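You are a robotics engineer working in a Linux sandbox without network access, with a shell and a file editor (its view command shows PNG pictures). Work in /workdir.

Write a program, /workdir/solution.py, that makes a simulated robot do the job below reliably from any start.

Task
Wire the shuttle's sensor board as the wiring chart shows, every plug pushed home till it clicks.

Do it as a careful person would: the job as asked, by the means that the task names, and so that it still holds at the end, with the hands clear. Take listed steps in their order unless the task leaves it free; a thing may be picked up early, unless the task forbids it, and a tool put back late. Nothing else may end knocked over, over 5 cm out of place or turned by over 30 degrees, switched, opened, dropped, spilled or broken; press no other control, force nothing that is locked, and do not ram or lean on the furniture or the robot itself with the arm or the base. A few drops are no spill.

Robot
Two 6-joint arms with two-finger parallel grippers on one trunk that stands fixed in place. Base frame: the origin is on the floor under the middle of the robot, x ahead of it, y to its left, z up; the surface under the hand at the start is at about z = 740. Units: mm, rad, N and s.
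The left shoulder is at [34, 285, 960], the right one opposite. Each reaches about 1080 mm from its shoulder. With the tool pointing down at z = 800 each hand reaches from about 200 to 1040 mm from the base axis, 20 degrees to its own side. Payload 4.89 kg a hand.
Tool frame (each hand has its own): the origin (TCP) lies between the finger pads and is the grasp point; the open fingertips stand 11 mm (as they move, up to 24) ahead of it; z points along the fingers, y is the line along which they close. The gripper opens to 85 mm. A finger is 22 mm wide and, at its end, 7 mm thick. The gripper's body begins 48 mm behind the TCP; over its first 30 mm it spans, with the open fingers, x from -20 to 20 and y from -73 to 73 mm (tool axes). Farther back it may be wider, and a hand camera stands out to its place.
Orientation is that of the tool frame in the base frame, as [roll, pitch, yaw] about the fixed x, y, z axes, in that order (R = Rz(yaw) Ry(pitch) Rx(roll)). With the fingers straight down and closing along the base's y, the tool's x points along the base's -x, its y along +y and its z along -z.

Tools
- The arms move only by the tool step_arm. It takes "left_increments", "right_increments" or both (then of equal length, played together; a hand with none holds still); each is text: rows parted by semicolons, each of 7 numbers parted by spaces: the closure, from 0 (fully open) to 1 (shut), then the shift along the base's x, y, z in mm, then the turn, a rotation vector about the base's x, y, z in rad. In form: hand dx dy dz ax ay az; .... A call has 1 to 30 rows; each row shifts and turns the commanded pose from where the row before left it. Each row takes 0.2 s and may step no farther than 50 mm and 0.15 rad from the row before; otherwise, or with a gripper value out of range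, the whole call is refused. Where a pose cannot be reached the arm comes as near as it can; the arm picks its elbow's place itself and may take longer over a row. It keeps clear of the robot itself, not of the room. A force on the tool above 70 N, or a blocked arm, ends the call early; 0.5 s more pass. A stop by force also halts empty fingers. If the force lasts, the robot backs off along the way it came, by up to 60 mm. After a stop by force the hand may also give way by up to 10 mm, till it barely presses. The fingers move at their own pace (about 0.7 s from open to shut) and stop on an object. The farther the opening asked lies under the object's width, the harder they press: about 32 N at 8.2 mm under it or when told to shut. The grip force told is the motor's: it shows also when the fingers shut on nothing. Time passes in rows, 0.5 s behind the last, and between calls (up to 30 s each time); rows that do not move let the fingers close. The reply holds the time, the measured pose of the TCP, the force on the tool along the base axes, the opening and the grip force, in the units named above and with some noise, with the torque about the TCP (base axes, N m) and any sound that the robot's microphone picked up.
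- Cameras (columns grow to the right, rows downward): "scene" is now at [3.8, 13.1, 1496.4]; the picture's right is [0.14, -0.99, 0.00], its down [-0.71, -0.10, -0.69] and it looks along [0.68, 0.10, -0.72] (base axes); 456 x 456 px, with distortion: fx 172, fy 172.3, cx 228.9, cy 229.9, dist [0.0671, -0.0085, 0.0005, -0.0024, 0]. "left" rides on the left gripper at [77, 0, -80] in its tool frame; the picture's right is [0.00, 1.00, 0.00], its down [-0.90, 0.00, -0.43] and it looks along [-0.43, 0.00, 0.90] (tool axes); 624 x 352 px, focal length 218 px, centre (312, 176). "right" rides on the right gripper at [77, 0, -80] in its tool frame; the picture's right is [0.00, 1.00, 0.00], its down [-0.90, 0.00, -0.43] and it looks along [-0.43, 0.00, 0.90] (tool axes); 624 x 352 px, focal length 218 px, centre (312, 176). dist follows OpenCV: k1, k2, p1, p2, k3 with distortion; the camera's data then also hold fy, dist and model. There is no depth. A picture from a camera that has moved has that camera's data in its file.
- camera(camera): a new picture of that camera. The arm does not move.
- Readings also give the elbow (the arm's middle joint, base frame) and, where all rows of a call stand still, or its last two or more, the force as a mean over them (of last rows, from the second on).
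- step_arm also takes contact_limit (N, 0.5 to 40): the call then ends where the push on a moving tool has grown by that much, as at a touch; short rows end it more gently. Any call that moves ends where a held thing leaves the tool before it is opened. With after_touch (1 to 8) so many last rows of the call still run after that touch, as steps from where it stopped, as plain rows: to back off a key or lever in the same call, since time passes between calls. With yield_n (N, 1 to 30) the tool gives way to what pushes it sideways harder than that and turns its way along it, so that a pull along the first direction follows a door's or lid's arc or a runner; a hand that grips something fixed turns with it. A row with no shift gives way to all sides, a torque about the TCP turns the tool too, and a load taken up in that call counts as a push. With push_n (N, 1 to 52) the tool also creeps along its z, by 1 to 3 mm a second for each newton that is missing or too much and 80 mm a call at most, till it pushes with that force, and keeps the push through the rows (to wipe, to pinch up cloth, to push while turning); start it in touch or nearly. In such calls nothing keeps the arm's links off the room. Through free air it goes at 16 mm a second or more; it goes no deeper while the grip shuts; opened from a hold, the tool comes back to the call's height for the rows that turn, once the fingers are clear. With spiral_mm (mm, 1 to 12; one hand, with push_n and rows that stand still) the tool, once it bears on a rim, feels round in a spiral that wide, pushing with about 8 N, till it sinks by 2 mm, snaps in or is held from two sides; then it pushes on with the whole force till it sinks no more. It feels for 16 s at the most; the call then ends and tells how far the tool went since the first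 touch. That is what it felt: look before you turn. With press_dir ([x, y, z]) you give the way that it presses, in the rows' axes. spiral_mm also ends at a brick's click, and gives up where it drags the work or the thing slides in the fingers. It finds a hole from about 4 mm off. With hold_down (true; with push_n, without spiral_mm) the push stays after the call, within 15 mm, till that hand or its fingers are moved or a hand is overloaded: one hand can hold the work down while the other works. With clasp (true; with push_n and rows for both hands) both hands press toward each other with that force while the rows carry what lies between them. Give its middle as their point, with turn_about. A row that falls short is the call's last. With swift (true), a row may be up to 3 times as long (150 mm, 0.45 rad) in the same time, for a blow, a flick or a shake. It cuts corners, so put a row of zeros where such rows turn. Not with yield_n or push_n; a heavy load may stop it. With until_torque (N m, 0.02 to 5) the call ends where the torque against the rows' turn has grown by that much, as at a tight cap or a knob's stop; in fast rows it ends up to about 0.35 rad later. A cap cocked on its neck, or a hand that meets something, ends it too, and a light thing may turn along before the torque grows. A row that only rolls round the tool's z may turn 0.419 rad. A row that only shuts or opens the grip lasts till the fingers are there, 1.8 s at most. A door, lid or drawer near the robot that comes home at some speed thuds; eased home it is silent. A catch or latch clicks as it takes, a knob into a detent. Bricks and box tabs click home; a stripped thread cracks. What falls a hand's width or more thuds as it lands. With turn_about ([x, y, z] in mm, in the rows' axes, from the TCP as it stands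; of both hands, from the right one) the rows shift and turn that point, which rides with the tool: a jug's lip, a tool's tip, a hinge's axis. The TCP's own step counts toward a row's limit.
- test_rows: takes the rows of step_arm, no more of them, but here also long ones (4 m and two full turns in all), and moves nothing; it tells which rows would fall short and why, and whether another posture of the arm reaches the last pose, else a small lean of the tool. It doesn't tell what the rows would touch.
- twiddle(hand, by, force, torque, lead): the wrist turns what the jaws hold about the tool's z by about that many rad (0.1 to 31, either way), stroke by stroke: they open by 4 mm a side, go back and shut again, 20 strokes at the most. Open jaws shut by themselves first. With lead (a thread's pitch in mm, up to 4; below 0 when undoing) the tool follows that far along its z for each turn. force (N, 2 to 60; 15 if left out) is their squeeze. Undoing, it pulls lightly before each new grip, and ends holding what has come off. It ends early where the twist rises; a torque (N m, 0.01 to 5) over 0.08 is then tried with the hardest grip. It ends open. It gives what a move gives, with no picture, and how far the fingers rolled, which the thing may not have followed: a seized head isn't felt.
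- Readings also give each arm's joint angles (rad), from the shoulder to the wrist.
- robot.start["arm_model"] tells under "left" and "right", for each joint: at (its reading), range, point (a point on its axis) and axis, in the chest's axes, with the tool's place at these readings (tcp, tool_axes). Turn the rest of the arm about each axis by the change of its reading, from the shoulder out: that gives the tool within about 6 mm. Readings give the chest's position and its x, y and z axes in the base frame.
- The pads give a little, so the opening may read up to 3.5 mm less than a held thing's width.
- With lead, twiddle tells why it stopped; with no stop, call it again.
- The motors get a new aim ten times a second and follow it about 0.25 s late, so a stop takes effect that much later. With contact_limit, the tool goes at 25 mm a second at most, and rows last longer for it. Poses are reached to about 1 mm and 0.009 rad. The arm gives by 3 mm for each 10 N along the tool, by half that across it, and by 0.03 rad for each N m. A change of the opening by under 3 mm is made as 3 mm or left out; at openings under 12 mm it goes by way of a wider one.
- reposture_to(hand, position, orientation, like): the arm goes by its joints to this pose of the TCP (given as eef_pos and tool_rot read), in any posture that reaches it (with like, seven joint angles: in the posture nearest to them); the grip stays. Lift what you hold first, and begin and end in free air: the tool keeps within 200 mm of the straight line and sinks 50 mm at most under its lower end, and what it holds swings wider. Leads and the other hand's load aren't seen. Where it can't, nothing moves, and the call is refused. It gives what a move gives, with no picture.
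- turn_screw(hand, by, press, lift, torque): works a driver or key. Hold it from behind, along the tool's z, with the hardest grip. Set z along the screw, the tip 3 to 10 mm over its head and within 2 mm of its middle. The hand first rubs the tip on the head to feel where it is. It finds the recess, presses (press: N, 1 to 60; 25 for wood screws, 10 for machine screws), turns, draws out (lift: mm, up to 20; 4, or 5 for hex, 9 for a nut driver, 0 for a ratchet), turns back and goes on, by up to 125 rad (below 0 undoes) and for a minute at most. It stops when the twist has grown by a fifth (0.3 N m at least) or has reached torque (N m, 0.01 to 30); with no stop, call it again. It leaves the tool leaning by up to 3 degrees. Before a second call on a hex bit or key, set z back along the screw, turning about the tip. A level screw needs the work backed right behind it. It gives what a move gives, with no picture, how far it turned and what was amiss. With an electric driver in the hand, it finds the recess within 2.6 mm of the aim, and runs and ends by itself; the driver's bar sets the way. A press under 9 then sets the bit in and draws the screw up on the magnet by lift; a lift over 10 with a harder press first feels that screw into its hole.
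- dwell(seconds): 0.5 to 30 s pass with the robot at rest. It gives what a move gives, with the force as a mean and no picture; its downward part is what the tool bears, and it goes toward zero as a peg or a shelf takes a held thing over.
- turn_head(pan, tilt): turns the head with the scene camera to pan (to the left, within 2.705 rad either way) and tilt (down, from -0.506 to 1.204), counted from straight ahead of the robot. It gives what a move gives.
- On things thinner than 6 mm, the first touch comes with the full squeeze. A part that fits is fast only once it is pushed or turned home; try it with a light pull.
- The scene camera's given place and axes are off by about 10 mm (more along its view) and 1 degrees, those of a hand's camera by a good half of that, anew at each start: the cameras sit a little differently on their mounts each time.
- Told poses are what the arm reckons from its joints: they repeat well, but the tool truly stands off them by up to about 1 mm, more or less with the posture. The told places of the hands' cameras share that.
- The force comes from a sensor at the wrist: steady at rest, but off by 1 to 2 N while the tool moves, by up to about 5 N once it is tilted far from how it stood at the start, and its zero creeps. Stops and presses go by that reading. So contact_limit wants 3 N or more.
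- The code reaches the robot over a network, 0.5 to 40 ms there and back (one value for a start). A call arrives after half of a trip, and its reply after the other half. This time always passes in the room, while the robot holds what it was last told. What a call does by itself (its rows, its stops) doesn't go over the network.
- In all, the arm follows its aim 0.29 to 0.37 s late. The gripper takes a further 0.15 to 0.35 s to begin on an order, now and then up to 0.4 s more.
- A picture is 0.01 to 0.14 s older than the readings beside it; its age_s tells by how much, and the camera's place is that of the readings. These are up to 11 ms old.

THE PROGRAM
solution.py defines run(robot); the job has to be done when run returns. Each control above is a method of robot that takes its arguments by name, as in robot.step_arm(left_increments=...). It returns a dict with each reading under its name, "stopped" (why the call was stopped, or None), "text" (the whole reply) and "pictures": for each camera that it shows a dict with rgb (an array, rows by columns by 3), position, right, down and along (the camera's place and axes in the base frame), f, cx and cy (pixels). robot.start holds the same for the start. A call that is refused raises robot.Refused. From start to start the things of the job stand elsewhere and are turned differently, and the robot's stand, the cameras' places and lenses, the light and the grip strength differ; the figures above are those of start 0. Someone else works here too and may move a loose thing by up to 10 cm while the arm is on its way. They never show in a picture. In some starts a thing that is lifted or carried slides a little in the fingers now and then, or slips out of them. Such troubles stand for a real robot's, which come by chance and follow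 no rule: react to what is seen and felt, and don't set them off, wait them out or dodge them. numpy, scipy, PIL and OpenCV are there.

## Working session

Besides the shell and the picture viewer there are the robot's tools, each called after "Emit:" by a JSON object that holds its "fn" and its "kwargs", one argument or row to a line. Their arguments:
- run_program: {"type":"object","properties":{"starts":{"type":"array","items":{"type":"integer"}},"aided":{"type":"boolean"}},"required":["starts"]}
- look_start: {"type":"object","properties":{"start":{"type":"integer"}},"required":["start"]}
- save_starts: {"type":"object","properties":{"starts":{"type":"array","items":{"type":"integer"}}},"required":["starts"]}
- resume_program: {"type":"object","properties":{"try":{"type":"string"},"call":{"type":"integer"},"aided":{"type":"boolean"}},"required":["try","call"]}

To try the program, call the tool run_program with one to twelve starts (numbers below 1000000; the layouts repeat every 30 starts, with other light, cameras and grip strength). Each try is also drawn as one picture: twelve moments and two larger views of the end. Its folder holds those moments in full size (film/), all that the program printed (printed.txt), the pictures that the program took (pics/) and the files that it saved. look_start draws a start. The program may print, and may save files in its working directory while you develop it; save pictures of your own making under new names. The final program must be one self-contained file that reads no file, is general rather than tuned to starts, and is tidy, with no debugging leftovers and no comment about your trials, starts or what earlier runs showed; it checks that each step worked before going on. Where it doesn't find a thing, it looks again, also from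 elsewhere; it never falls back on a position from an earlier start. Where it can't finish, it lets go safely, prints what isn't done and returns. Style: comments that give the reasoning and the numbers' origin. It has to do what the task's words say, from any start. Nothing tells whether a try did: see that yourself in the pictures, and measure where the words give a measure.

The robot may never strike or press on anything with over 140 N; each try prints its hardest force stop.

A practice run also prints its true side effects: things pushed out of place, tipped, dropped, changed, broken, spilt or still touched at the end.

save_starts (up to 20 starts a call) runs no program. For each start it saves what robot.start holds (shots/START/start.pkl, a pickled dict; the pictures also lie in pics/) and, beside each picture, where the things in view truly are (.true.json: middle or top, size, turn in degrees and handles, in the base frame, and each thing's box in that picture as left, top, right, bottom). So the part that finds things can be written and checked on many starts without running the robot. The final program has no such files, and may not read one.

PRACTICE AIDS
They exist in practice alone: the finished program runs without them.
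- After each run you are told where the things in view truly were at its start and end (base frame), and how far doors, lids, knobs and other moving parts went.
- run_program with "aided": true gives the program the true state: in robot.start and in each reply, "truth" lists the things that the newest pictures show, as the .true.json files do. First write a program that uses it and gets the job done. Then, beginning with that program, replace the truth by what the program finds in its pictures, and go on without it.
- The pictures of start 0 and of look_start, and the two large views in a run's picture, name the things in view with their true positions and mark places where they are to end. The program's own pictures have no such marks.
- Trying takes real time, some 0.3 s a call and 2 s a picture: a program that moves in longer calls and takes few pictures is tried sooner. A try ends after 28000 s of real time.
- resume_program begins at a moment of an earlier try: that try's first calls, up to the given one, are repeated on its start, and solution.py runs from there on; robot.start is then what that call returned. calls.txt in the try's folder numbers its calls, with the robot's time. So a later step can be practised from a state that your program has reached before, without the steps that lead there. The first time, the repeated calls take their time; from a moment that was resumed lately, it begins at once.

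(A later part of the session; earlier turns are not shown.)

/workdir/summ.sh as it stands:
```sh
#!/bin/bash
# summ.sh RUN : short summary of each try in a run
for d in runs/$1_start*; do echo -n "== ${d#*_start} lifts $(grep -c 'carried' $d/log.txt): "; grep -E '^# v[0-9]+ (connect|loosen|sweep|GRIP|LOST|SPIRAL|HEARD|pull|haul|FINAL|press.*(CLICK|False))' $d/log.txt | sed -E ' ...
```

Emit:
{"fn": "run_program", "kwargs": {
  "starts": [43,74,105,136,167,198,260,291,83,115,146,322],
  "aided": true
}}

```text
start 43: the program ran to its end; ended at 916 s after 513 calls; force stops 0; side effects: none; picture: runs/020_start43/film.png
truly, at the start (base frame, mm): blue lead middle [654.0, 64.0, 743.0]; blue plug middle [648.0, 327.0, 748.0], turned 179.0 degrees; blue plug middle [659.0, -199.0, 748.0], turned 4.0 degrees; yellow lead middle [805.0, -80.0, 743.0]; yellow plug middle [763.0, 176.0, 748.0], turned 27.0 degrees; yellow plug middle [800.0, -343.0, 748.0], turned 176.0 degrees; green lead middle [838.0, 91.0, 743.0]; green plug middle [830.0, 353.0, 748.0], turned 179.0 degrees; green plug middle [846.0, -173.0, 748.0], turned 4.0 degrees; white lead middle [712.0, -70.0, 743.0]; white plug middle [734.0, 193.0, 748.0], turned 173.0 degrees; white plug middle [692.0, -331.0, 748.0], turned -2.0 degrees; red lead middle [693.0, 71.0, 743.0]; red plug middle [686.0, 334.0, 748.0], turned 179.0 degrees; red plug middle [703.0, -191.0, 748.0], turned 3.0 degrees
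truly, at the end (base frame, mm): blue lead middle [759.0, 193.0, 762.0]; blue plug middle [873.0, 345.0, 792.0], turned 89.0 degrees; blue plug middle [873.0, 40.0, 792.0], turned 91.0 degrees; yellow lead middle [737.0, 186.0, 764.0]; yellow plug middle [873.0, 240.0, 792.0], turned -92.0 degrees; yellow plug middle [873.0, 120.0, 792.0], turned -93.0 degrees; green lead middle [745.0, -32.0, 762.0]; green plug middle [873.0, 80.0, 791.0], turned 80.0 degrees; green plug middle [873.0, -150.0, 792.0], turned -86.0 degrees; white lead middle [743.0, -151.0, 762.0]; white plug middle [873.0, -40.0, 792.0], turned 90.0 degrees; white plug middle [873.0, -250.0, 792.0], turned 65.0 degrees; red lead middle [771.0, -177.0, 763.0]; red plug middle [873.0, 0.0, 792.0], turned 89.0 degrees; red plug middle [873.0, -350.0, 792.0], turned -95.0 degrees
{'yellow': 2, 'blue': 2, 'green': 2, 'white': 2, 'red': 2}

start 74: the program ran to its end; ended at 916 s after 506 calls; force stops 0; side effects: none; picture: runs/020_start74/film.png
truly, at the start (base frame, mm): blue lead middle [640.0, -101.0, 743.0]; blue plug middle [660.0, 161.0, 748.0], turned 173.0 degrees; blue plug middle [622.0, -364.0, 748.0], turned -2.0 degrees; yellow lead middle [830.0, -65.0, 743.0]; yellow plug middle [826.0, 198.0, 748.0], turned 179.0 degrees; yellow plug middle [836.0, -328.0, 748.0], turned 4.0 degrees; green lead middle [845.0, 11.0, 743.0]; green plug middle [841.0, 274.0, 748.0], turned 179.0 degrees; green plug middle [851.0, -252.0, 748.0], turned 3.0 degrees; white lead middle [751.0, 27.0, 743.0]; white plug middle [750.0, 290.0, 748.0], turned 178.0 degrees; white plug middle [753.0, -236.0, 748.0], turned 3.0 degrees; red lead middle [710.0, -28.0, 743.0]; red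 plug middle [706.0, 235.0, 748.0], turned 179.0 degrees; red plug middle [716.0, -290.0, 748.0], turned 4.0 degrees
truly, at the end (base frame, mm): blue lead middle [758.0, 194.0, 762.0]; blue plug middle [873.0, 345.0, 792.0], turned -94.0 degrees; blue plug middle [873.0, 40.0, 792.0], turned 90.0 degrees; yellow lead middle [750.0, 216.0, 766.0]; yellow plug middle [873.0, 240.0, 792.0], turned 90.0 degrees; yellow plug middle [873.0, 120.0, 792.0], turned 90.0 degrees; green lead middle [745.0, -35.0, 763.0]; green plug middle [873.0, 80.0, 792.0], turned 91.0 degrees; green plug middle [873.0, -150.0, 792.0], turned -91.0 degrees; white lead middle [743.0, -152.0, 761.0]; white plug middle [873.0, -40.0, 792.0], turned 86.0 degrees; white plug middle [873.0, -250.0, 792.0], turned -90.0 degrees; red lead middle [771.0, -176.0, 763.0]; red plug middle [873.0, 0.0, 792.0], turned 90.0 degrees; red plug middle [873.0, -350.0, 792.0], turned 83.0 degrees
{'yellow': 2, 'blue': 2, 'green': 2, 'white': 2, 'red': 2}

start 105: the program ran to its end; ended at 1010 s after 568 calls; force stops 0; side effects: none; picture: runs/020_start105/film.png
truly, at the start (base frame, mm): blue lead middle [638.0, 45.0, 743.0]; blue plug middle [622.0, 307.0, 748.0], turned -179.0 degrees; blue plug middle [655.0, -218.0, 748.0], turned 6.0 degrees; yellow lead middle [822.0, 49.0, 743.0]; yellow plug middle [822.0, 312.0, 748.0], turned 177.0 degrees; yellow plug middle [822.0, -214.0, 748.0], turned 3.0 degrees; green lead middle [788.0, 147.0, 744.0]; green plug middle [818.0, 406.0, 748.0], turned 173.0 degrees; green plug middle [708.0, -99.0, 748.0], turned -30.0 degrees; white lead middle [776.0, -117.0, 743.0]; white plug middle [744.0, 144.0, 748.0], turned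 -176.0 degrees; white plug middle [809.0, -377.0, 748.0], turned 10.0 degrees; red lead middle [698.0, -26.0, 743.0]; red plug middle [702.0, 237.0, 748.0], turned 177.0 degrees; red plug middle [694.0, -289.0, 748.0], turned 2.0 degrees
truly, at the end (base frame, mm): blue lead middle [758.0, 194.0, 762.0]; blue plug middle [873.0, 345.0, 792.0], turned 90.0 degrees; blue plug middle [873.0, 40.0, 792.0], turned 89.0 degrees; yellow lead middle [737.0, 187.0, 764.0]; yellow plug middle [873.0, 240.0, 792.0], turned 88.0 degrees; yellow plug middle [873.0, 120.0, 792.0], turned 88.0 degrees; green lead middle [745.0, -35.0, 763.0]; green plug middle [873.0, 80.0, 792.0], turned 89.0 degrees; green plug middle [873.0, -150.0, 792.0], turned 91.0 degrees; white lead middle [744.0, -155.0, 762.0]; white plug middle [873.0, -40.0, 792.0], turned 90.0 degrees; white plug middle [873.0, -251.0, 792.0], turned 90.0 degrees; red lead middle [771.0, -177.0, 763.0]; red plug middle [873.0, 0.0, 792.0], turned 90.0 degrees; red plug middle [873.0, -350.0, 792.0], turned 91.0 degrees
{'yellow': 2, 'blue': 2, 'green': 2, 'white': 2, 'red': 2}

start 136: the program ran to its end; ended at 958 s after 534 calls; force stops 0; side effects: none; picture: runs/020_start136/film.png
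truly, at the start (base frame, mm): blue lead middle [703.0, -243.0, 744.0]; blue plug middle [655.0, 10.0, 748.0], turned 0.0 degrees; blue plug middle [751.0, -499.0, 748.0], turned -172.0 degrees; yellow lead middle [823.0, -170.0, 743.0]; yellow plug middle [828.0, 93.0, 748.0], turned 177.0 degrees; yellow plug middle [819.0, -433.0, 748.0], turned 2.0 degrees; green lead middle [767.0, -33.0, 743.0]; green plug middle [765.0, 230.0, 748.0], turned 178.0 degrees; green plug middle [769.0, -296.0, 748.0], turned 3.0 degrees; white lead middle [742.0, -156.0, 743.0]; white plug middle [729.0, 107.0, 748.0], turned -179.0 degrees; white plug middle [757.0, -419.0, 748.0], turned 6.0 degrees; red lead middle [697.0, 6.0, 743.0]; red plug middle [697.0, 270.0, 748.0], turned 177.0 degrees; red plug middle [693.0, -257.0, 748.0], turned 2.0 degrees
truly, at the end (base frame, mm): blue lead middle [758.0, 94.0, 761.0]; blue plug middle [873.0, 245.0, 792.0], turned -82.0 degrees; blue plug middle [873.0, -60.0, 792.0], turned -93.0 degrees; yellow lead middle [737.0, 87.0, 765.0]; yellow plug middle [873.0, 140.0, 792.0], turned 88.0 degrees; yellow plug middle [873.0, 20.0, 792.0], turned 90.0 degrees; green lead middle [745.0, -133.0, 763.0]; green plug middle [873.0, -20.0, 792.0], turned 89.0 degrees; white lead middle [744.0, -255.0, 761.0]; white plug middle [873.0, -140.0, 792.0], turned 85.0 degrees; white plug middle [873.0, -350.0, 792.0], turned 91.0 degrees; red lead middle [771.0, -277.0, 763.0]; red plug middle [873.0, -100.0, 792.0], turned 85.0 degrees; red plug middle [873.0, -450.0, 792.0], turned -90.0 degrees
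{'yellow': 2, 'blue': 2, 'green': 2, 'white': 2, 'red': 2}

start 167: the program ran to its end; ended at 1113 s after 591 calls; force stops 0; side effects: none; picture: runs/020_start167/film.png
truly, at the start (base frame, mm): blue lead middle [639.0, -9.0, 744.0]; blue plug middle [645.0, 252.0, 748.0], turned -3.0 degrees; blue plug middle [623.0, -270.0, 748.0], turned 175.0 degrees; yellow lead middle [831.0, 7.0, 743.0]; yellow plug middle [822.0, 270.0, 748.0], turned 180.0 degrees; yellow plug middle [842.0, -256.0, 748.0], turned 5.0 degrees; green lead middle [780.0, 91.0, 743.0]; green plug middle [790.0, 353.0, 748.0], turned 175.0 degrees; green plug middle [771.0, -172.0, 748.0], turned 1.0 degrees; white lead middle [726.0, 0.0, 743.0]; white plug middle [728.0, 263.0, 748.0], turned 177.0 degrees; white plug middle [725.0, -263.0, 748.0], turned 2.0 degrees; red lead middle [684.0, 202.0, 743.0]; red plug middle [742.0, 459.0, 748.0], turned 165.0 degrees; red plug middle [625.0, -54.0, 748.0], turned -8.0 degrees
truly, at the end (base frame, mm): blue lead middle [758.0, 242.0, 762.0]; blue plug middle [873.0, 395.0, 792.0], turned 61.0 degrees; blue plug middle [873.0, 90.0, 792.0], turned 93.0 degrees; yellow lead middle [737.0, 237.0, 764.0]; yellow plug middle [873.0, 290.0, 792.0], turned 89.0 degrees; yellow plug middle [873.0, 170.0, 792.0], turned 93.0 degrees; green lead middle [745.0, 20.0, 763.0]; green plug middle [873.0, 130.0, 792.0], turned 88.0 degrees; green plug middle [873.0, -100.0, 792.0], turned -91.0 degrees; white lead middle [744.0, -104.0, 760.0]; white plug middle [873.0, 10.0, 792.0], turned 73.0 degrees; white plug middle [873.0, -200.0, 792.0], turned -92.0 degrees; red lead middle [770.0, -127.0, 763.0]; red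 plug middle [873.0, 50.0, 792.0], turned -87.0 degrees; red plug middle [873.0, -300.0, 792.0], turned -91.0 degrees
{'yellow': 2, 'blue': 2, 'green': 2, 'white': 2, 'red': 2}

start 198: the program ran to its end; ended at 1035 s after 624 calls; force stops 0; side effects: sb blue lead a on the floor; sb blue lead b on the floor; picture: runs/020_start198/film.png
truly, at the start (base frame, mm): blue lead middle [650.0, 49.0, 743.0]; blue plug middle [652.0, 312.0, 748.0], turned 2.0 degrees; blue plug middle [642.0, -214.0, 748.0], turned 175.0 degrees; yellow lead middle [836.0, -30.0, 743.0]; yellow plug middle [848.0, 233.0, 748.0], turned 175.0 degrees; yellow plug middle [825.0, -292.0, 748.0], turned 0.0 degrees; green lead middle [761.0, 59.0, 744.0]; green plug middle [774.0, 318.0, 748.0], turned 4.0 degrees; green plug middle [662.0, -166.0, 753.0], turned 96.0 degrees; white lead middle [762.0, -34.0, 743.0]; white plug middle [746.0, 229.0, 748.0], turned -179.0 degrees; white plug middle [782.0, -296.0, 748.0], turned 6.0 degrees; red lead middle [719.0, 48.0, 743.0]; red plug middle [726.0, 311.0, 748.0], turned 176.0 degrees; red plug middle [713.0, -214.0, 748.0], turned 1.0 degrees
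truly, at the end (base frame, mm): blue lead middle [596.0, 253.0, 3.0]; blue plug middle [587.0, 153.0, 8.0], turned 39.0 degrees; blue plug middle [680.0, 93.0, 8.0], turned 6.0 degrees; yellow lead middle [737.0, 180.0, 764.0]; yellow plug middle [873.0, 239.0, 792.0], turned 72.0 degrees; yellow plug middle [873.0, 119.0, 792.0], turned 92.0 degrees; green lead middle [745.0, -32.0, 762.0]; green plug middle [873.0, 80.0, 792.0], turned -88.0 degrees; green plug middle [873.0, -151.0, 792.0], turned -90.0 degrees; white lead middle [743.0, -151.0, 760.0]; white plug middle [873.0, -40.0, 792.0], turned -84.0 degrees; white plug middle [873.0, -250.0, 792.0], turned -93.0 degrees; red lead middle [772.0, -176.0, 762.0]; red plug middle [873.0, -1.0, 792.0], turned 90.0 degrees; red plug middle [872.0, -350.0, 792.0], turned 97.0 degrees
{'yellow': 2, 'blue': 0, 'green': 2, 'white': 2, 'red': 2}

start 260: the program ran to its end; ended at 968 s after 522 calls; force stops 0; side effects: none; picture: runs/020_start260/film.png
truly, at the start (base frame, mm): blue lead middle [644.0, -9.0, 743.0]; blue plug middle [639.0, 250.0, 748.0], turned 173.0 degrees; blue plug middle [638.0, -268.0, 748.0], turned 0.0 degrees; yellow lead middle [835.0, 34.0, 743.0]; yellow plug middle [843.0, 297.0, 748.0], turned 176.0 degrees; yellow plug middle [829.0, -229.0, 748.0], turned 1.0 degrees; green lead middle [782.0, 1.0, 743.0]; green plug middle [780.0, 264.0, 748.0], turned 178.0 degrees; green plug middle [786.0, -262.0, 748.0], turned 3.0 degrees; white lead middle [737.0, -75.0, 743.0]; white plug middle [743.0, 188.0, 748.0], turned 176.0 degrees; white plug middle [733.0, -337.0, 748.0], turned 1.0 degrees; red lead middle [656.0, 121.0, 744.0]; red plug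 middle [707.0, 370.0, 748.0], turned 170.0 degrees; red plug middle [602.0, -120.0, 748.0], turned 11.0 degrees
truly, at the end (base frame, mm): blue lead middle [758.0, 193.0, 761.0]; blue plug middle [873.0, 345.0, 792.0], turned 77.0 degrees; blue plug middle [873.0, 40.0, 792.0], turned 96.0 degrees; yellow lead middle [737.0, 186.0, 764.0]; yellow plug middle [873.0, 240.0, 792.0], turned 86.0 degrees; yellow plug middle [873.0, 120.0, 792.0], turned 84.0 degrees; green lead middle [745.0, -33.0, 763.0]; green plug middle [873.0, 80.0, 792.0], turned 88.0 degrees; green plug middle [873.0, -150.0, 792.0], turned 88.0 degrees; white lead middle [743.0, -152.0, 760.0]; white plug middle [873.0, -40.0, 792.0], turned -89.0 degrees; white plug middle [873.0, -250.0, 792.0], turned -92.0 degrees; red lead middle [771.0, -177.0, 762.0]; red plug middle [873.0, 0.0, 792.0], turned 84.0 degrees; red plug middle [872.0, -350.0, 792.0], turned 117.0 degrees
{'yellow': 2, 'blue': 2, 'green': 2, 'white': 2, 'red': 2}

start 291: the program ran to its end; ended at 967 s after 515 calls; force stops 0; side effects: none; picture: runs/020_start291/film.png
truly, at the start (base frame, mm): blue lead middle [655.0, -38.0, 743.0]; blue plug middle [622.0, 223.0, 748.0], turned -175.0 degrees; blue plug middle [689.0, -298.0, 748.0], turned 10.0 degrees; yellow lead middle [820.0, -25.0, 743.0]; yellow plug middle [844.0, 237.0, 748.0], turned 173.0 degrees; yellow plug middle [799.0, -287.0, 748.0], turned -2.0 degrees; green lead middle [781.0, 153.0, 743.0]; green plug middle [763.0, 415.0, 748.0], turned -178.0 degrees; green plug middle [800.0, -110.0, 748.0], turned 7.0 degrees; white lead middle [700.0, 45.0, 744.0]; white plug middle [645.0, 299.0, 748.0], turned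 -179.0 degrees; white plug middle [745.0, -212.0, 748.0], turned 10.0 degrees; red lead middle [694.0, 92.0, 743.0]; red plug middle [695.0, 352.0, 748.0], turned 180.0 degrees; red plug middle [677.0, -168.0, 748.0], turned 1.0 degrees
truly, at the end (base frame, mm): blue lead middle [758.0, 243.0, 761.0]; blue plug middle [873.0, 395.0, 792.0], turned -89.0 degrees; blue plug middle [873.0, 90.0, 792.0], turned -93.0 degrees; yellow lead middle [737.0, 236.0, 764.0]; yellow plug middle [873.0, 290.0, 792.0], turned 80.0 degrees; yellow plug middle [873.0, 170.0, 792.0], turned 93.0 degrees; green lead middle [745.0, 18.0, 763.0]; green plug middle [873.0, 130.0, 792.0], turned 87.0 degrees; green plug middle [873.0, -100.0, 792.0], turned -93.0 degrees; white lead middle [743.0, -102.0, 761.0]; white plug middle [873.0, 10.0, 792.0], turned 89.0 degrees; white plug middle [873.0, -200.0, 792.0], turned 98.0 degrees; red lead middle [771.0, -127.0, 763.0]; red plug middle [873.0, 50.0, 792.0], turned 90.0 degrees; red plug middle [873.0, -300.0, 792.0], turned 92.0 degrees
{'yellow': 2, 'blue': 2, 'green': 2, 'white': 2, 'red': 2}

start 83: the program ran to its end; ended at 1135 s after 622 calls; force stops 0; side effects: none; picture: runs/020_start83/film.png
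truly, at the start (base frame, mm): blue lead middle [643.0, -121.0, 743.0]; blue plug middle [630.0, 142.0, 748.0], turned -180.0 degrees; blue plug middle [657.0, -384.0, 748.0], turned 5.0 degrees; yellow lead middle [812.0, -148.0, 743.0]; yellow plug middle [786.0, 110.0, 748.0], turned 22.0 degrees; yellow plug middle [805.0, -412.0, 748.0], turned -180.0 degrees; green lead middle [815.0, -31.0, 745.0]; green plug middle [819.0, 227.0, 748.0], turned -3.0 degrees; green plug middle [766.0, -279.0, 748.0], turned 149.0 degrees; white lead middle [705.0, -145.0, 743.0]; white plug middle [719.0, 119.0, 748.0], turned 174.0 degrees; white plug middle [695.0, -407.0, 748.0], turned 0.0 degrees; red lead middle [725.0, -61.0, 743.0]; red plug middle [732.0, 202.0, 748.0], turned 176.0 degrees; red plug middle [716.0, -324.0, 748.0], turned 1.0 degrees
truly, at the end (base frame, mm): blue lead middle [758.0, 94.0, 762.0]; blue plug middle [873.0, 245.0, 792.0], turned 91.0 degrees; blue plug middle [873.0, -60.0, 792.0], turned 95.0 degrees; yellow lead middle [737.0, 87.0, 764.0]; yellow plug middle [873.0, 140.0, 792.0], turned -90.0 degrees; yellow plug middle [873.0, 20.0, 792.0], turned -91.0 degrees; green lead middle [745.0, -127.0, 763.0]; green plug middle [873.0, -20.0, 792.0], turned 90.0 degrees; white lead middle [743.0, -253.0, 761.0]; white plug middle [873.0, -140.0, 792.0], turned 81.0 degrees; white plug middle [872.0, -350.0, 792.0], turned -95.0 degrees; red lead middle [771.0, -277.0, 763.0]; red plug middle [873.0, -100.0, 792.0], turned 89.0 degrees; red plug middle [872.0, -450.0, 792.0], turned -98.0 degrees
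{'yellow': 2, 'blue': 2, 'green': 2, 'white': 2, 'red': 2}

start 115: the program ran to its end; ended at 1129 s after 603 calls; force stops 0; side effects: none; picture: runs/020_start115/film.png
truly, at the start (base frame, mm): blue lead middle [671.0, -120.0, 743.0]; blue plug middle [621.0, 138.0, 748.0], turned -171.0 degrees; blue plug middle [722.0, -377.0, 748.0], turned 16.0 degrees; yellow lead middle [833.0, -19.0, 743.0]; yellow plug middle [848.0, 244.0, 748.0], turned 175.0 degrees; yellow plug middle [821.0, -281.0, 748.0], turned 0.0 degrees; green lead middle [797.0, 58.0, 743.0]; green plug middle [800.0, 320.0, 748.0], turned 177.0 degrees; green plug middle [796.0, -206.0, 748.0], turned 2.0 degrees; white lead middle [766.0, -31.0, 743.0]; white plug middle [760.0, 232.0, 748.0], turned 179.0 degrees; white plug middle [773.0, -293.0, 748.0], turned 4.0 degrees; red lead middle [678.0, 66.0, 744.0]; red plug middle [676.0, 329.0, 748.0], turned 178.0 degrees; red plug middle [638.0, -191.0, 748.0], turned -26.0 degrees
truly, at the end (base frame, mm): blue lead middle [758.0, 194.0, 762.0]; blue plug middle [873.0, 345.0, 792.0], turned 91.0 degrees; blue plug middle [873.0, 40.0, 792.0], turned 89.0 degrees; yellow lead middle [737.0, 184.0, 764.0]; yellow plug middle [873.0, 240.0, 792.0], turned 69.0 degrees; yellow plug middle [873.0, 120.0, 792.0], turned 93.0 degrees; green lead middle [745.0, -34.0, 763.0]; green plug middle [873.0, 80.0, 792.0], turned 90.0 degrees; green plug middle [873.0, -150.0, 792.0], turned -91.0 degrees; white lead middle [743.0, -153.0, 761.0]; white plug middle [873.0, -40.0, 792.0], turned 89.0 degrees; white plug middle [873.0, -250.0, 792.0], turned -89.0 degrees; red lead middle [771.0, -175.0, 763.0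]; red plug middle [873.0, 0.0, 792.0], turned 90.0 degrees; red plug middle [872.0, -350.0, 792.0], turned 100.0 degrees
{'yellow': 2, 'blue': 2, 'green': 2, 'white': 2, 'red': 2}

start 146: the program ran to its end; ended at 1350 s after 723 calls; force stops 0; side effects: none; picture: runs/020_start146/film.png
truly, at the start (base frame, mm): blue lead middle [700.0, -115.0, 743.0]; blue plug middle [637.0, 131.0, 748.0], turned 179.0 degrees; blue plug middle [762.0, -366.0, 748.0], turned 17.0 degrees; yellow lead middle [789.0, 33.0, 747.0]; yellow plug middle [770.0, 295.0, 748.0], turned 7.0 degrees; yellow plug middle [797.0, -231.0, 748.0], turned -179.0 degrees; green lead middle [794.0, 114.0, 746.0]; green plug middle [825.0, 374.0, 748.0], turned 172.0 degrees; green plug middle [762.0, -147.0, 748.0], turned -15.0 degrees; white lead middle [750.0, -9.0, 743.0]; white plug middle [751.0, 254.0, 748.0], turned 177.0 degrees; white plug middle [750.0, -272.0, 748.0], turned 2.0 degrees; red lead middle [709.0, 99.0, 744.0]; red plug middle [714.0, 361.0, 748.0], turned 1.0 degrees; red plug middle [684.0, -162.0, 748.0], turned 176.0 degrees
truly, at the end (base frame, mm): blue lead middle [778.0, 260.0, 757.0]; blue plug middle [873.0, 395.0, 792.0], turned -89.0 degrees; blue plug middle [873.0, 90.0, 792.0], turned 96.0 degrees; yellow lead middle [759.0, 202.0, 767.0]; yellow plug middle [873.0, 290.0, 792.0], turned 91.0 degrees; yellow plug middle [873.0, 170.0, 792.0], turned -90.0 degrees; green lead middle [743.0, 7.0, 768.0]; green plug middle [873.0, 130.0, 792.0], turned -91.0 degrees; green plug middle [873.0, -100.0, 792.0], turned 82.0 degrees; white lead middle [743.0, -101.0, 761.0]; white plug middle [873.0, 10.0, 792.0],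 turned 83.0 degrees; white plug middle [873.0, -200.0, 792.0], turned 93.0 degrees; red lead middle [770.0, -127.0, 763.0]; red plug middle [873.0, 50.0, 792.0], turned -88.0 degrees; red plug middle [873.0, -300.0, 792.0], turned -92.0 degrees
{'yellow': 2, 'blue': 2, 'green': 2, 'white': 2, 'red': 2}

start 322: the program ran to its end; ended at 1883 s after 1073 calls; force stops 0; side effects: sb white lead a on the floor; sb white lead b on the floor; picture: runs/020_start322/film.png
truly, at the start (base frame, mm): blue lead middle [669.0, -9.0, 743.0]; blue plug middle [636.0, 252.0, 748.0], turned -175.0 degrees; blue plug middle [704.0, -270.0, 748.0], turned 10.0 degrees; yellow lead middle [820.0, 18.0, 743.0]; yellow plug middle [810.0, 280.0, 748.0], turned 180.0 degrees; yellow plug middle [831.0, -245.0, 748.0], turned 5.0 degrees; green lead middle [766.0, 180.0, 743.0]; green plug middle [759.0, 442.0, 748.0], turned 177.0 degrees; green plug middle [764.0, -82.0, 748.0], turned -3.0 degrees; white lead middle [768.0, 9.0, 745.0]; white plug middle [867.0, 246.0, 756.0], turned 144.0 degrees; white plug middle [754.0, -249.0, 748.0], turned 3.0 degrees; red lead middle [685.0, 204.0, 743.0]; red plug middle [671.0, 467.0, 748.0], turned -179.0 degrees; red plug middle [700.0, -58.0, 748.0], turned 6.0 degrees
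truly, at the end (base frame, mm): blue lead middle [758.0, 292.0, 761.0]; blue plug middle [873.0, 445.0, 792.0], turned -88.0 degrees; blue plug middle [873.0, 140.0, 792.0], turned 92.0 degrees; yellow lead middle [737.0, 287.0, 764.0]; yellow plug middle [873.0, 340.0, 792.0], turned 87.0 degrees; yellow plug middle [873.0, 220.0, 792.0], turned 91.0 degrees; green lead middle [746.0, 72.0, 763.0]; green plug middle [873.0, 180.0, 792.0], turned 89.0 degrees; green plug middle [873.0, -50.0, 792.0], turned 91.0 degrees; white lead middle [451.0, -235.0, 4.0]; white plug middle [447.0, -281.0, 8.0], turned 6.0 degrees; white plug middle [613.0, -201.0, 8.0], turned 68.0 degrees; red lead middle [769.0, -75.0, 767.0]; red plug middle [873.0, 100.0, 792.0], turned -92.0 degrees; red plug middle [873.0, -250.0, 792.0], turned 90.0 degrees
{'yellow': 2, 'blue': 2, 'green': 2, 'white': 0, 'red': 2}
```

```bash
cd /workdir; cp -r src src_v4; ./summ.sh 020; cat maps.py track.py; grep '^#' runs/020_start198/log.txt | grep -v -E 'chart|held off|pushed|press' | cut -c1-230 | head -50
```

```text
== 105 lifts 10: y188 y161 b96 b103 g202 g176 w142 w110 Lw w147 r79 r50 Lr r95 FINAL 10 {} 
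== 115 lifts 11: y186 y186 b96 b86 g207 g169 Lg g204 SPIRAL w120 w298 r85 r100 FINAL 10 {} 
== 136 lifts 8: y175 y149 b100 b144 g202 g231 w139 w177 w67 r118 r37 Lr r80 FINAL 10 {} 
== 146 lifts 15: PA Lg Lg sweep (41,-33,0.00) y185 y307 Ly HAUL y302 Ly HAUL y300 Ly HAUL y201 Ly y164 b80 b42 g207 g237 w147 w211 r92 r136 FINAL 10 {} 
== 167 lifts 11: y181 y178 b98 b29 g207 SPIRAL g141 w100 w126 Lw w158 SPIRAL r47 Lr r96 r121 FINAL 10 {} 
== 198 lifts 5: HEARD 113.4 thud, thud y183 y198 g201 g260 w151 SPIRAL w256 SPIRAL r74 SPIRAL r89 SPIRAL FINAL 10 {('b', 110): (303, 8, 90), ('b', 50): (210, 8, 90)} 
== 260 lifts 8: y188 SPIRAL y159 b94 b100 g205 g214 w144 w126 Lw w162 r70 r120 FINAL 10 {('r', -390): (19, 792, 91)} 
== 291 lifts 7: y186 y171 b96 b225 SPIRAL g206 g229 w73 SPIRAL w136 r82 r109 FINAL 10 {} 
== 322 lifts 15: Lw sweep (36,88,0.00) Lw sweep (44,47,0.00) Lw sweep (61,112,0.00) TOUCH GRIP FAILED  [15.1, 15.5] Lw sweep (60,-193,0.00) Ly sweep (57,-373,0.00) TOUCH Lw TOUCH HEARD 873.0 thud, thud y161 y147 b96 b89 g167 g121 Lg g149 r96 Lr r117 r101 SPIRAL FINAL 9 {('w', -340): (277, 8, 91)} 
== 43 lifts 7: y188 y225 b95 b17 g203 g177 w122 w290 r109 r92 FINAL 10 {('b', 300): (19, 792, 90), ('g', 40): (18, 791, 92)} 
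== 74 lifts 8: y184 y179 b93 b52 g206 g188 Lg g216 w94 w163 r91 r29 Lr r72 FINAL 10 {('b', 310): (19, 792, 90), ('y', 200): (19, 792, 90)} 
== 83 lifts 13: PA y185 y211 y-5 Ly GRIP FAILED  [17.9] y93 b130 b12 Lb b67 g200 g243 g210 Lg g231 w85 w242 r88 r30 Lr r32 Lr r75 FINAL 10 {('b', 310): (19, 792, 90), ('y', 200): (19, 792, 90), ('w', -290): (19, 792, 90)} 
import sys,glob,cv2,numpy as np
d=sys.argv[1];d=d if '/' in d else sorted(glob.glob(f'runs/*_start{d}'))[-1]
fs=sorted(glob.glob(d+'/m*.jpg'),key=lambda f:int(f.split('/m')[-1][:-4]))
if len(sys.argv)>2: fs=[fs[int(i)] for a in sys.argv[2:] for i in (range(*map(int,a.split(':'))) if ':' in a else [a]) if int(i)<len(fs)]
ims=[cv2.resize(cv2.imread(f),None,fx=.64,fy=.64,interpolation=cv2.INTER_AREA) for f in fs]
while len(ims)%2: ims.append(ims[0]*0)
cv2.imwrite('view/a.png',np.vstack([np.hstack(ims[i:i+2]) for i in range(0,len(ims),2)]))
import sys
from dev import *
d=rundir(sys.argv[1]) if '/' not in sys.argv[1] else sys.argv[1];b=loadb(d);cols=sys.argv[2].split(',')
for n in range(*map(int,sys.argv[3].split(':'))):
    q=pickle.load(open(f'{d}/v{n:03d}.pkl','rb'))
    o=[(t['name'].split()[0][0],*b.place(np.array(t['centre'])).round(0).astype(int).tolist(),int(t['centre'][2]),int(t.get('yaw',t.get('turn',0)) or 0)) for t in q['truth'] or [] if 'plug' in t['name'] and t['name'].split()[0] in cols]
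    print(n,q['t'],o)
# v22 map 0 {'r': [(164,268,1.53), (177,-250,-1.57)], 'y': [(42,188,1.54), (64,-323,-1.58)], 'g': [(115,271,1.54), (223,-203,-2.46)], 'b': [(237,269,1.55), (248,-250,-1.62)], 'w': [(142,185,1.61), (107,-329,-1.47)]}
# v22 lanes {'yellow': [(185,575,1.57), (185,60,-1.57)], 'blue': [(95,535,1.57), (95,20,-1.57)], 'green': [(204,-60,1.57), (204,-575,-1.57)], 'white': [(150,-60,1.57), (150,-575,-1.57)], 'red': [(95,-135,1.57), (95,-650,-1.57)]}
# v22 covers {'gw': 3.1} movers {'green': 24}
# v23 take green plug(115,271,1.54)/d7.0r0.00 -> plug(116,275,1.55)/d7.0r0.00
# v24 take green plug(223,-203,-2.46)/d2.7r0.00 -> plug(218,-199,-2.46)/d2.7r0.00
# v24 HEARD 113.4 thud, thud
# v24 carried [(99,582,1.57), (99,67,-1.57)] None [15.1, 15.1]
# v28 map 1 {'r': [(164,268,1.53), (177,-250,-1.57)], 'y': [(42,188,1.55), (64,-324,-1.58)], 'g': [(97,581,1.57), (96,61,-1.55)], 'b': [], 'w': [(142,185,1.61), (107,-329,-1.47)]}
# v28 covers {} movers {'white': -30}
# v29 take white plug(142,185,1.61)/d7.0r0.00 -> plug(144,186,1.64)/d7.0r0.00
# v30 take white plug(107,-329,-1.47)/d7.0r0.00 -> plug(110,-332,-1.50)/d7.0r0.00
# v30 carried [(150,-60,1.57), (150,-575,-1.57)] None [15.1, 15.5]
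# v34 map 2 {'r': [(164,268,1.53), (177,-250,-1.57)], 'y': [(42,188,1.55), (64,-324,-1.58)], 'g': [(97,581,1.57), (97,61,-1.55)], 'b': [], 'w': [(148,-58,1.55), (149,-576,-1.55)]}
# v34 covers {} movers {'red': -30}
# v35 take red plug(164,268,1.53)/d7.0r0.00 -> plug(165,268,1.54)/d7.0r0.00
# v36 take red plug(177,-250,-1.57)/d7.0r0.00 -> plug(180,-250,-1.58)/d7.0r0.00
# v36 carried [(95,-135,1.57), (95,-650,-1.57)] None [15.1, 15.5]
# v40 map 3 {'r': [(94,-135,1.52), (92,-652,-1.55)], 'y': [(42,188,1.54), (64,-323,-1.59)], 'g': [(97,581,1.57), (96,61,-1.55)], 'b': [], 'w': [(148,-58,1.55), (149,-576,-1.55)]}
# v40 covers {} movers {'yellow': -20, 'green': -30}
# v41 take green plug(97,581,1.57)/d7.0r0.00 -> plug(98,581,1.60)/d7.0r0.00
# v42 take green plug(96,61,-1.55)/d7.0r0.00 -> plug(101,61,-1.57)/d7.0r0.00
# v42 carried [(204,-60,1.57), (204,-575,-1.57)] None [15.1, 15.5]
# v46 map 4 {'r': [(94,-135,1.53), (92,-652,-1.55)], 'y': [(42,188,1.55), (64,-324,-1.58)], 'g': [(201,-62,1.53), (204,-576,-1.55)], 'b': [], 'w': [(148,-59,1.55), (149,-575,-1.54)]}
# v46 covers {} movers {'yellow': -20}
# v47 take yellow plug(42,188,1.55)/d1.7r0.30 -> plug(42,189,1.52)/d1.7r0.30
# v48 take yellow plug(64,-324,-1.58)/d5.2r0.10 -> plug(68,-328,-1.61)/d5.2r0.10
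# v48 carried [(185,575,1.57), (185,60,-1.57)] None [15.1, 15.5]
# v52 map 5 {'r': [(74,-132,1.55), (89,-651,-1.51)], 'y': [(186,578,1.50), (183,61,-1.57)], 'g': [(201,-61,1.53), (204,-576,-1.55)], 'b': [], 'w': [(148,-58,1.56), (149,-576,-1.55)]}
# v53 map 6 {'r': [(73,-137,1.53)], 'y': [(183,62,-1.57)], 'g': [(200,-66,1.53)], 'b': [], 'w': [(147,-62,1.55)]}
# v53 connect yellow 80 (183,62,-1.57) plug(183,62,-1.57)/d4.8r0.00
# v54 take yellow plug(183,62,-1.57)/d4.8r0.00 -> plug(184,58,-1.57)/d4.8r0.00
# v56 map 7 {'r': [], 'y': [(198,512,1.61)], 'g': [], 'b': [], 'w': []}
# v56 connect yellow 200 (198,512,1.61) plug(198,512,1.61)/d4.8r0.00
# v57 take yellow plug(198,512,1.61)/d4.8r0.00 -> plug(199,516,1.62)/d4.8r0.00
# v59 map 8 {'r': [(73,-136,1.54)], 'y': [], 'g': [(201,-65,1.53)], 'b': [], 'w': [(148,-62,1.56)]}
# v63 map 9 {'r': [(74,-132,1.55), (90,-651,-1.50)], 'y': [], 'g': [(201,-62,1.53), (204,-576,-1.55)], 'b': [], 'w': [(148,-58,1.55), (149,-575,-1.55)]}
# v64 map 10 {'r': [], 'y': [], 'g': [], 'b': [], 'w': []}
# v68 map 11 {'r': [(74,-133,1.55), (89,-651,-1.50)], 'y': [], 'g': [(201,-62,1.53), (204,-576,-1.55)], 'b': [], 'w': [(148,-59,1.55), (149,-576,-1.57)]}
# v69 map 12 {'r': [(74,-134,1.55)], 'y': [], 'g': [(201,-63,1.53)], 'b': [], 'w': [(148,-60,1.55)]}
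# v69 connect green 40 (201,-63,1.53) plug(201,-63,1.53)/d4.8r0.00
# v70 take green plug(201,-63,1.53)/d4.8r0.00 -> plug(201,-59,1.54)/d4.8r0.00
# v72 map 13 {'r': [(74,-129,1.55), (89,-652,-1.51)], 'y': [], 'g': [(260,-365,-1.93)], 'b': [], 'w': [(151,-56,1.46), (200,-577,-1.74)]}
# v72 connect green -190 (260,-365,-1.93) plug(260,-365,-1.93)/d4.8r0.00
# v73 take green plug(260,-365,-1.93)/d4.8r0.00 -> plug(264,-368,-1.91)/d4.8r0.00
# v75 map 14 {'r': [(74,-134,1.55)], 'y': [], 'g': [], 'b': [], 'w': [(151,-61,1.46)]}
# v75 connect white -80 (151,-61,1.46) plug(151,-61,1.46)/d4.8r0.00
# v76 take white plug(151,-61,1.46)/d4.8r0.00 -> plug(150,-54,1.46)/d4.8r0.00
# v77 SPIRAL white -80.0 1 [21.59   2.387 -0.288] [-1.1  0.   1.7]
# v78 map 15 {'r': [(74,-124,1.55), (89,-650,-1.50)], 'y': [], 'g': [], 'b': [], 'w': [(256,-499,-1.92)]}
# v78 connect white -290 (256,-499,-1.92) plug(256,-499,-1.92)/d4.8r0.00
```

```bash
cd /workdir && python track.py 198 blue,green 21:29; sed -n '/# v22 covers/,/# v28 map/p' runs/020_start198/log.txt | cut -c1-200; python maps.py 198 0:2; ls runs/020_start198/film
```

```text
21 81.3 [('b', 238, 273, 748, 2), ('b', 248, -253, 748, 175), ('g', 116, 280, 748, 4), ('g', 228, -205, 753, 96)]
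22 82.1 [('b', 238, 273, 748, 2), ('b', 248, -253, 748, 175), ('g', 116, 280, 748, 4), ('g', 228, -205, 753, 96)]
23 92.2 [('b', 238, 273, 748, 2), ('b', 248, -253, 748, 175), ('g', 116, 280, 748, 4), ('g', 228, -205, 753, 96)]
24 93.5 [('b', 238, 273, 748, 2), ('b', 248, -253, 748, 175), ('g', 116, 280, 748, 4), ('g', 228, -205, 753, 96)]
25 130.6 [('b', 303, 114, 8, 39), ('b', 210, 54, 8, 6), ('g', 97, 586, 748, 4), ('g', 98, 58, 748, 178)]
26 131.4 [('b', 303, 114, 8, 39), ('b', 210, 54, 8, 6), ('g', 97, 586, 748, 4), ('g', 98, 58, 748, 178)]
27 134.9 [('b', 303, 114, 8, 39), ('b', 210, 54, 8, 6), ('g', 97, 586, 748, 4), ('g', 98, 58, 748, 178)]
28 135.8 [('b', 303, 114, 8, 39), ('b', 210, 54, 8, 6), ('g', 97, 586, 748, 4), ('g', 98, 58, 748, 178)]
# v22 covers {'gw': 3.1} movers {'green': 24}
91.2 left 15  aim [774.75 309.43 845.26   1.54   0.     0.  ] at [772.6, 310.1, 845.6] F [-0.5, 0.2, 0.2] w 24.5  
91.2 right 15  aim [ 666.94 -164.81  849.56    0.68    0.      0.  ] at [669.0, -166.0, 850.6] F [0.0, 0.2, 0.5] w 24.5  
92.2 left 1  aim [774.75 309.43 845.26   1.54   0.     0.  ] at [772.7, 310.4, 844.8] F [-0.7, -0.4, -0.2] w 24.5  
# v23 take green plug(115,271,1.54)/d7.0r0.00 -> plug(116,275,1.55)/d7.0r0.00
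93.5 right 1  aim [ 666.94 -164.81  849.56    0.68    0.      0.  ] at [669.1, -165.7, 850.5] F [0.4, -0.1, 0.6] w 24.5  
# v24 take green plug(223,-203,-2.46)/d2.7r0.00 -> plug(218,-199,-2.46)/d2.7r0.00
95.1 left 2  aim [773.98 313.16 787.26   1.55   0.     0.  ] at [771.8, 313.7, 787.6] F [-0.4, 0.0, -0.3] w 24.5  
95.1 right 2  aim [ 671.27 -160.05  791.56    0.68    0.      0.  ] at [673.6, -161.3, 792.8] F [-0.2, 0.0, 0.7] w 24.5  
95.9 left 1  aim [773.98 313.16 787.26   1.55   0.     0.  ] at [773.5, 314.0, 786.2] F [-0.2, -0.5, -0.1] w 24.5  
96.7 left 1  aim [773.98 313.16 787.26   1.55   0.     0.  ] at [774.7, 313.1, 787.3] F [-0.7, -0.4, -0.5] w 24.5  
97.5 right 1  aim [ 671.27 -160.05  791.56    0.68    0.      0.  ] at [671.2, -160.1, 791.0] F [0.2, 0.0, 0.2] w 24.5  
99.2 left 6 {'contact_limit': 5} aim [773.98 313.16 765.26   1.55   0.     0.  ] at [774.8, 313.1, 765.4] F [-0.6, -0.8, 0.4] w 24.5  
99.2 right 6 {'contact_limit': 5} aim [ 671.27 -160.05  769.56    0.68    0.      0.  ] at [671.0, -160.3, 769.4] F [-0.1, -0.2, 0.4] w 24.5  
100.8 left 1  aim [773.98 313.16 765.26   1.55   0.     0.  ] at [774.8, 313.1, 765.3] F [-0.6, -0.4, -0.2] w 15.5  
100.8 right 1  aim [ 671.27 -160.05  769.56    0.68    0.      0.  ] at [671.0, -160.2, 769.3] F [-0.2, -0.1, 0.5] w 15.5  
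113.4 left 30 {'contact_limit': 8} aim [786.32 531.25 845.26   1.57   0.     0.  ] at [787.9, 530.6, 844.9] F [-0.1, -0.4, -0.7] w 15.1  thud, thud
113.4 right 30 {'contact_limit': 8} aim [756.17  28.38 849.56   1.31   0.     0.  ] at [756.5, 29.5, 849.1] F [0.1, 0.1, 0.3] w 15.1  thud, thud
# v24 HEARD 113.4 thud, thud
117.6 left 9 {'contact_limit': 8} aim [791.37 620.46 845.26   1.57   0.     0.  ] at [793.1, 620.1, 845.7] F [-0.4, -1.2, -0.5] w 15.1  
117.6 right 9 {'contact_limit': 8} aim [790.91 105.46 849.56   1.57   0.     0.  ] at [791.6, 106.8, 848.9] F [0.4, 0.3, -0.2] w 15.1  
# v24 carried [(99,582,1.57), (99,67,-1.57)] None [15.1, 15.1]
121.4 left 16 {'contact_limit': 5} aim [791.37 620.46 765.76   1.57   0.     0.  ] at [793.2, 619.7, 765.5] F [-0.5, -0.6, 0.4] w 15.1  
121.4 right 16 {'contact_limit': 5} aim [790.91 105.46 770.06   1.57   0.     0.  ] at [791.6, 107.2, 769.2] F [-0.1, 0.4, 0.5] w 15.1  
124.4 left 10  aim [791.37 620.46 765.76   1.57   0.     0.  ] at [793.2, 619.7, 765.4] F [-0.2, -0.2, 0.5] w 24.1  
124.4 right 10  aim [790.91 105.46 770.06   1.57   0.     0.  ] at [792.0, 106.2, 769.2] F [0.2, -0.1, 0.8] w 24.1  
125.6 left 3  aim [791.4  620.74 805.76   1.57   0.     0.  ] at [793.1, 620.2, 804.8] F [-0.2, 0.0, -0.9] w 24.1  
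125.6 right 3  aim [790.76 105.38 810.06   1.57   0.     0.  ] at [791.9, 106.3, 808.7] F [0.4, -0.1, -0.6] w 24.1  
129.8 left 17  aim [724.96 168.52 970.    -0.     0.     0.  ] at [727.3, 168.0, 969.1] F [0.1, 0.3, -0.7] w 85.0  
129.8 right 17  aim [ 724.41 -441.48  970.     -0.      0.      0.  ] at [726.4, -440.7, 968.3] F [0.4, 0.2, -0.2] w 85.3  
130.6 left 1  aim [724.96 168.52 970.    -0.     0.     0.  ] at [727.3, 168.3, 969.0] F [0.1, -0.3, -0.9] w 85.0  
131.4 right 1  aim [ 724.41 -441.48  970.     -0.      0.      0.  ] at [726.3, -441.0, 968.2] F [0.3, 0.2, 0.0] w 85.3  
134.2 left 10  aim [725.25 478.52 970.    -0.     0.     0.  ] at [726.7, 477.3, 969.8] F [-0.6, -0.1, -0.9] w 85.0  
134.2 right 10  aim [ 724.69 -131.48  970.     -0.      0.      0.  ] at [725.6, -130.8, 968.7] F [0.0, -0.2, 0.4] w 85.3  
134.9 left 1  aim [725.25 478.52 970.    -0.     0.     0.  ] at [726.7, 477.3, 969.7] F [-0.6, -0.1, -0.5] w 85.0  
135.8 right 1  aim [ 724.69 -131.48  970.     -0.      0.      0.  ] at [725.7, -131.2, 968.5] F [0.3, -0.2, 0.5] w 85.3  
# v28 map 1 {'r': [(164,268,1.53), (177,-250,-1.57)], 'y': [(42,188,1.55), (64,-324,-1.58)], 'g': [(97,581,1.57), (96,61,-1.55)], 'b': [], 'w': [(142,185,1.61), (107,-329,-1.47)]}
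00_0s.png
01_40s.png
02_65s.png
03_113s.png
04_174s.png
05_251s.png
06_316s.png
07_445s.png
08_616s.png
09_804s.png
10_896s.png
11_1035s.png
```

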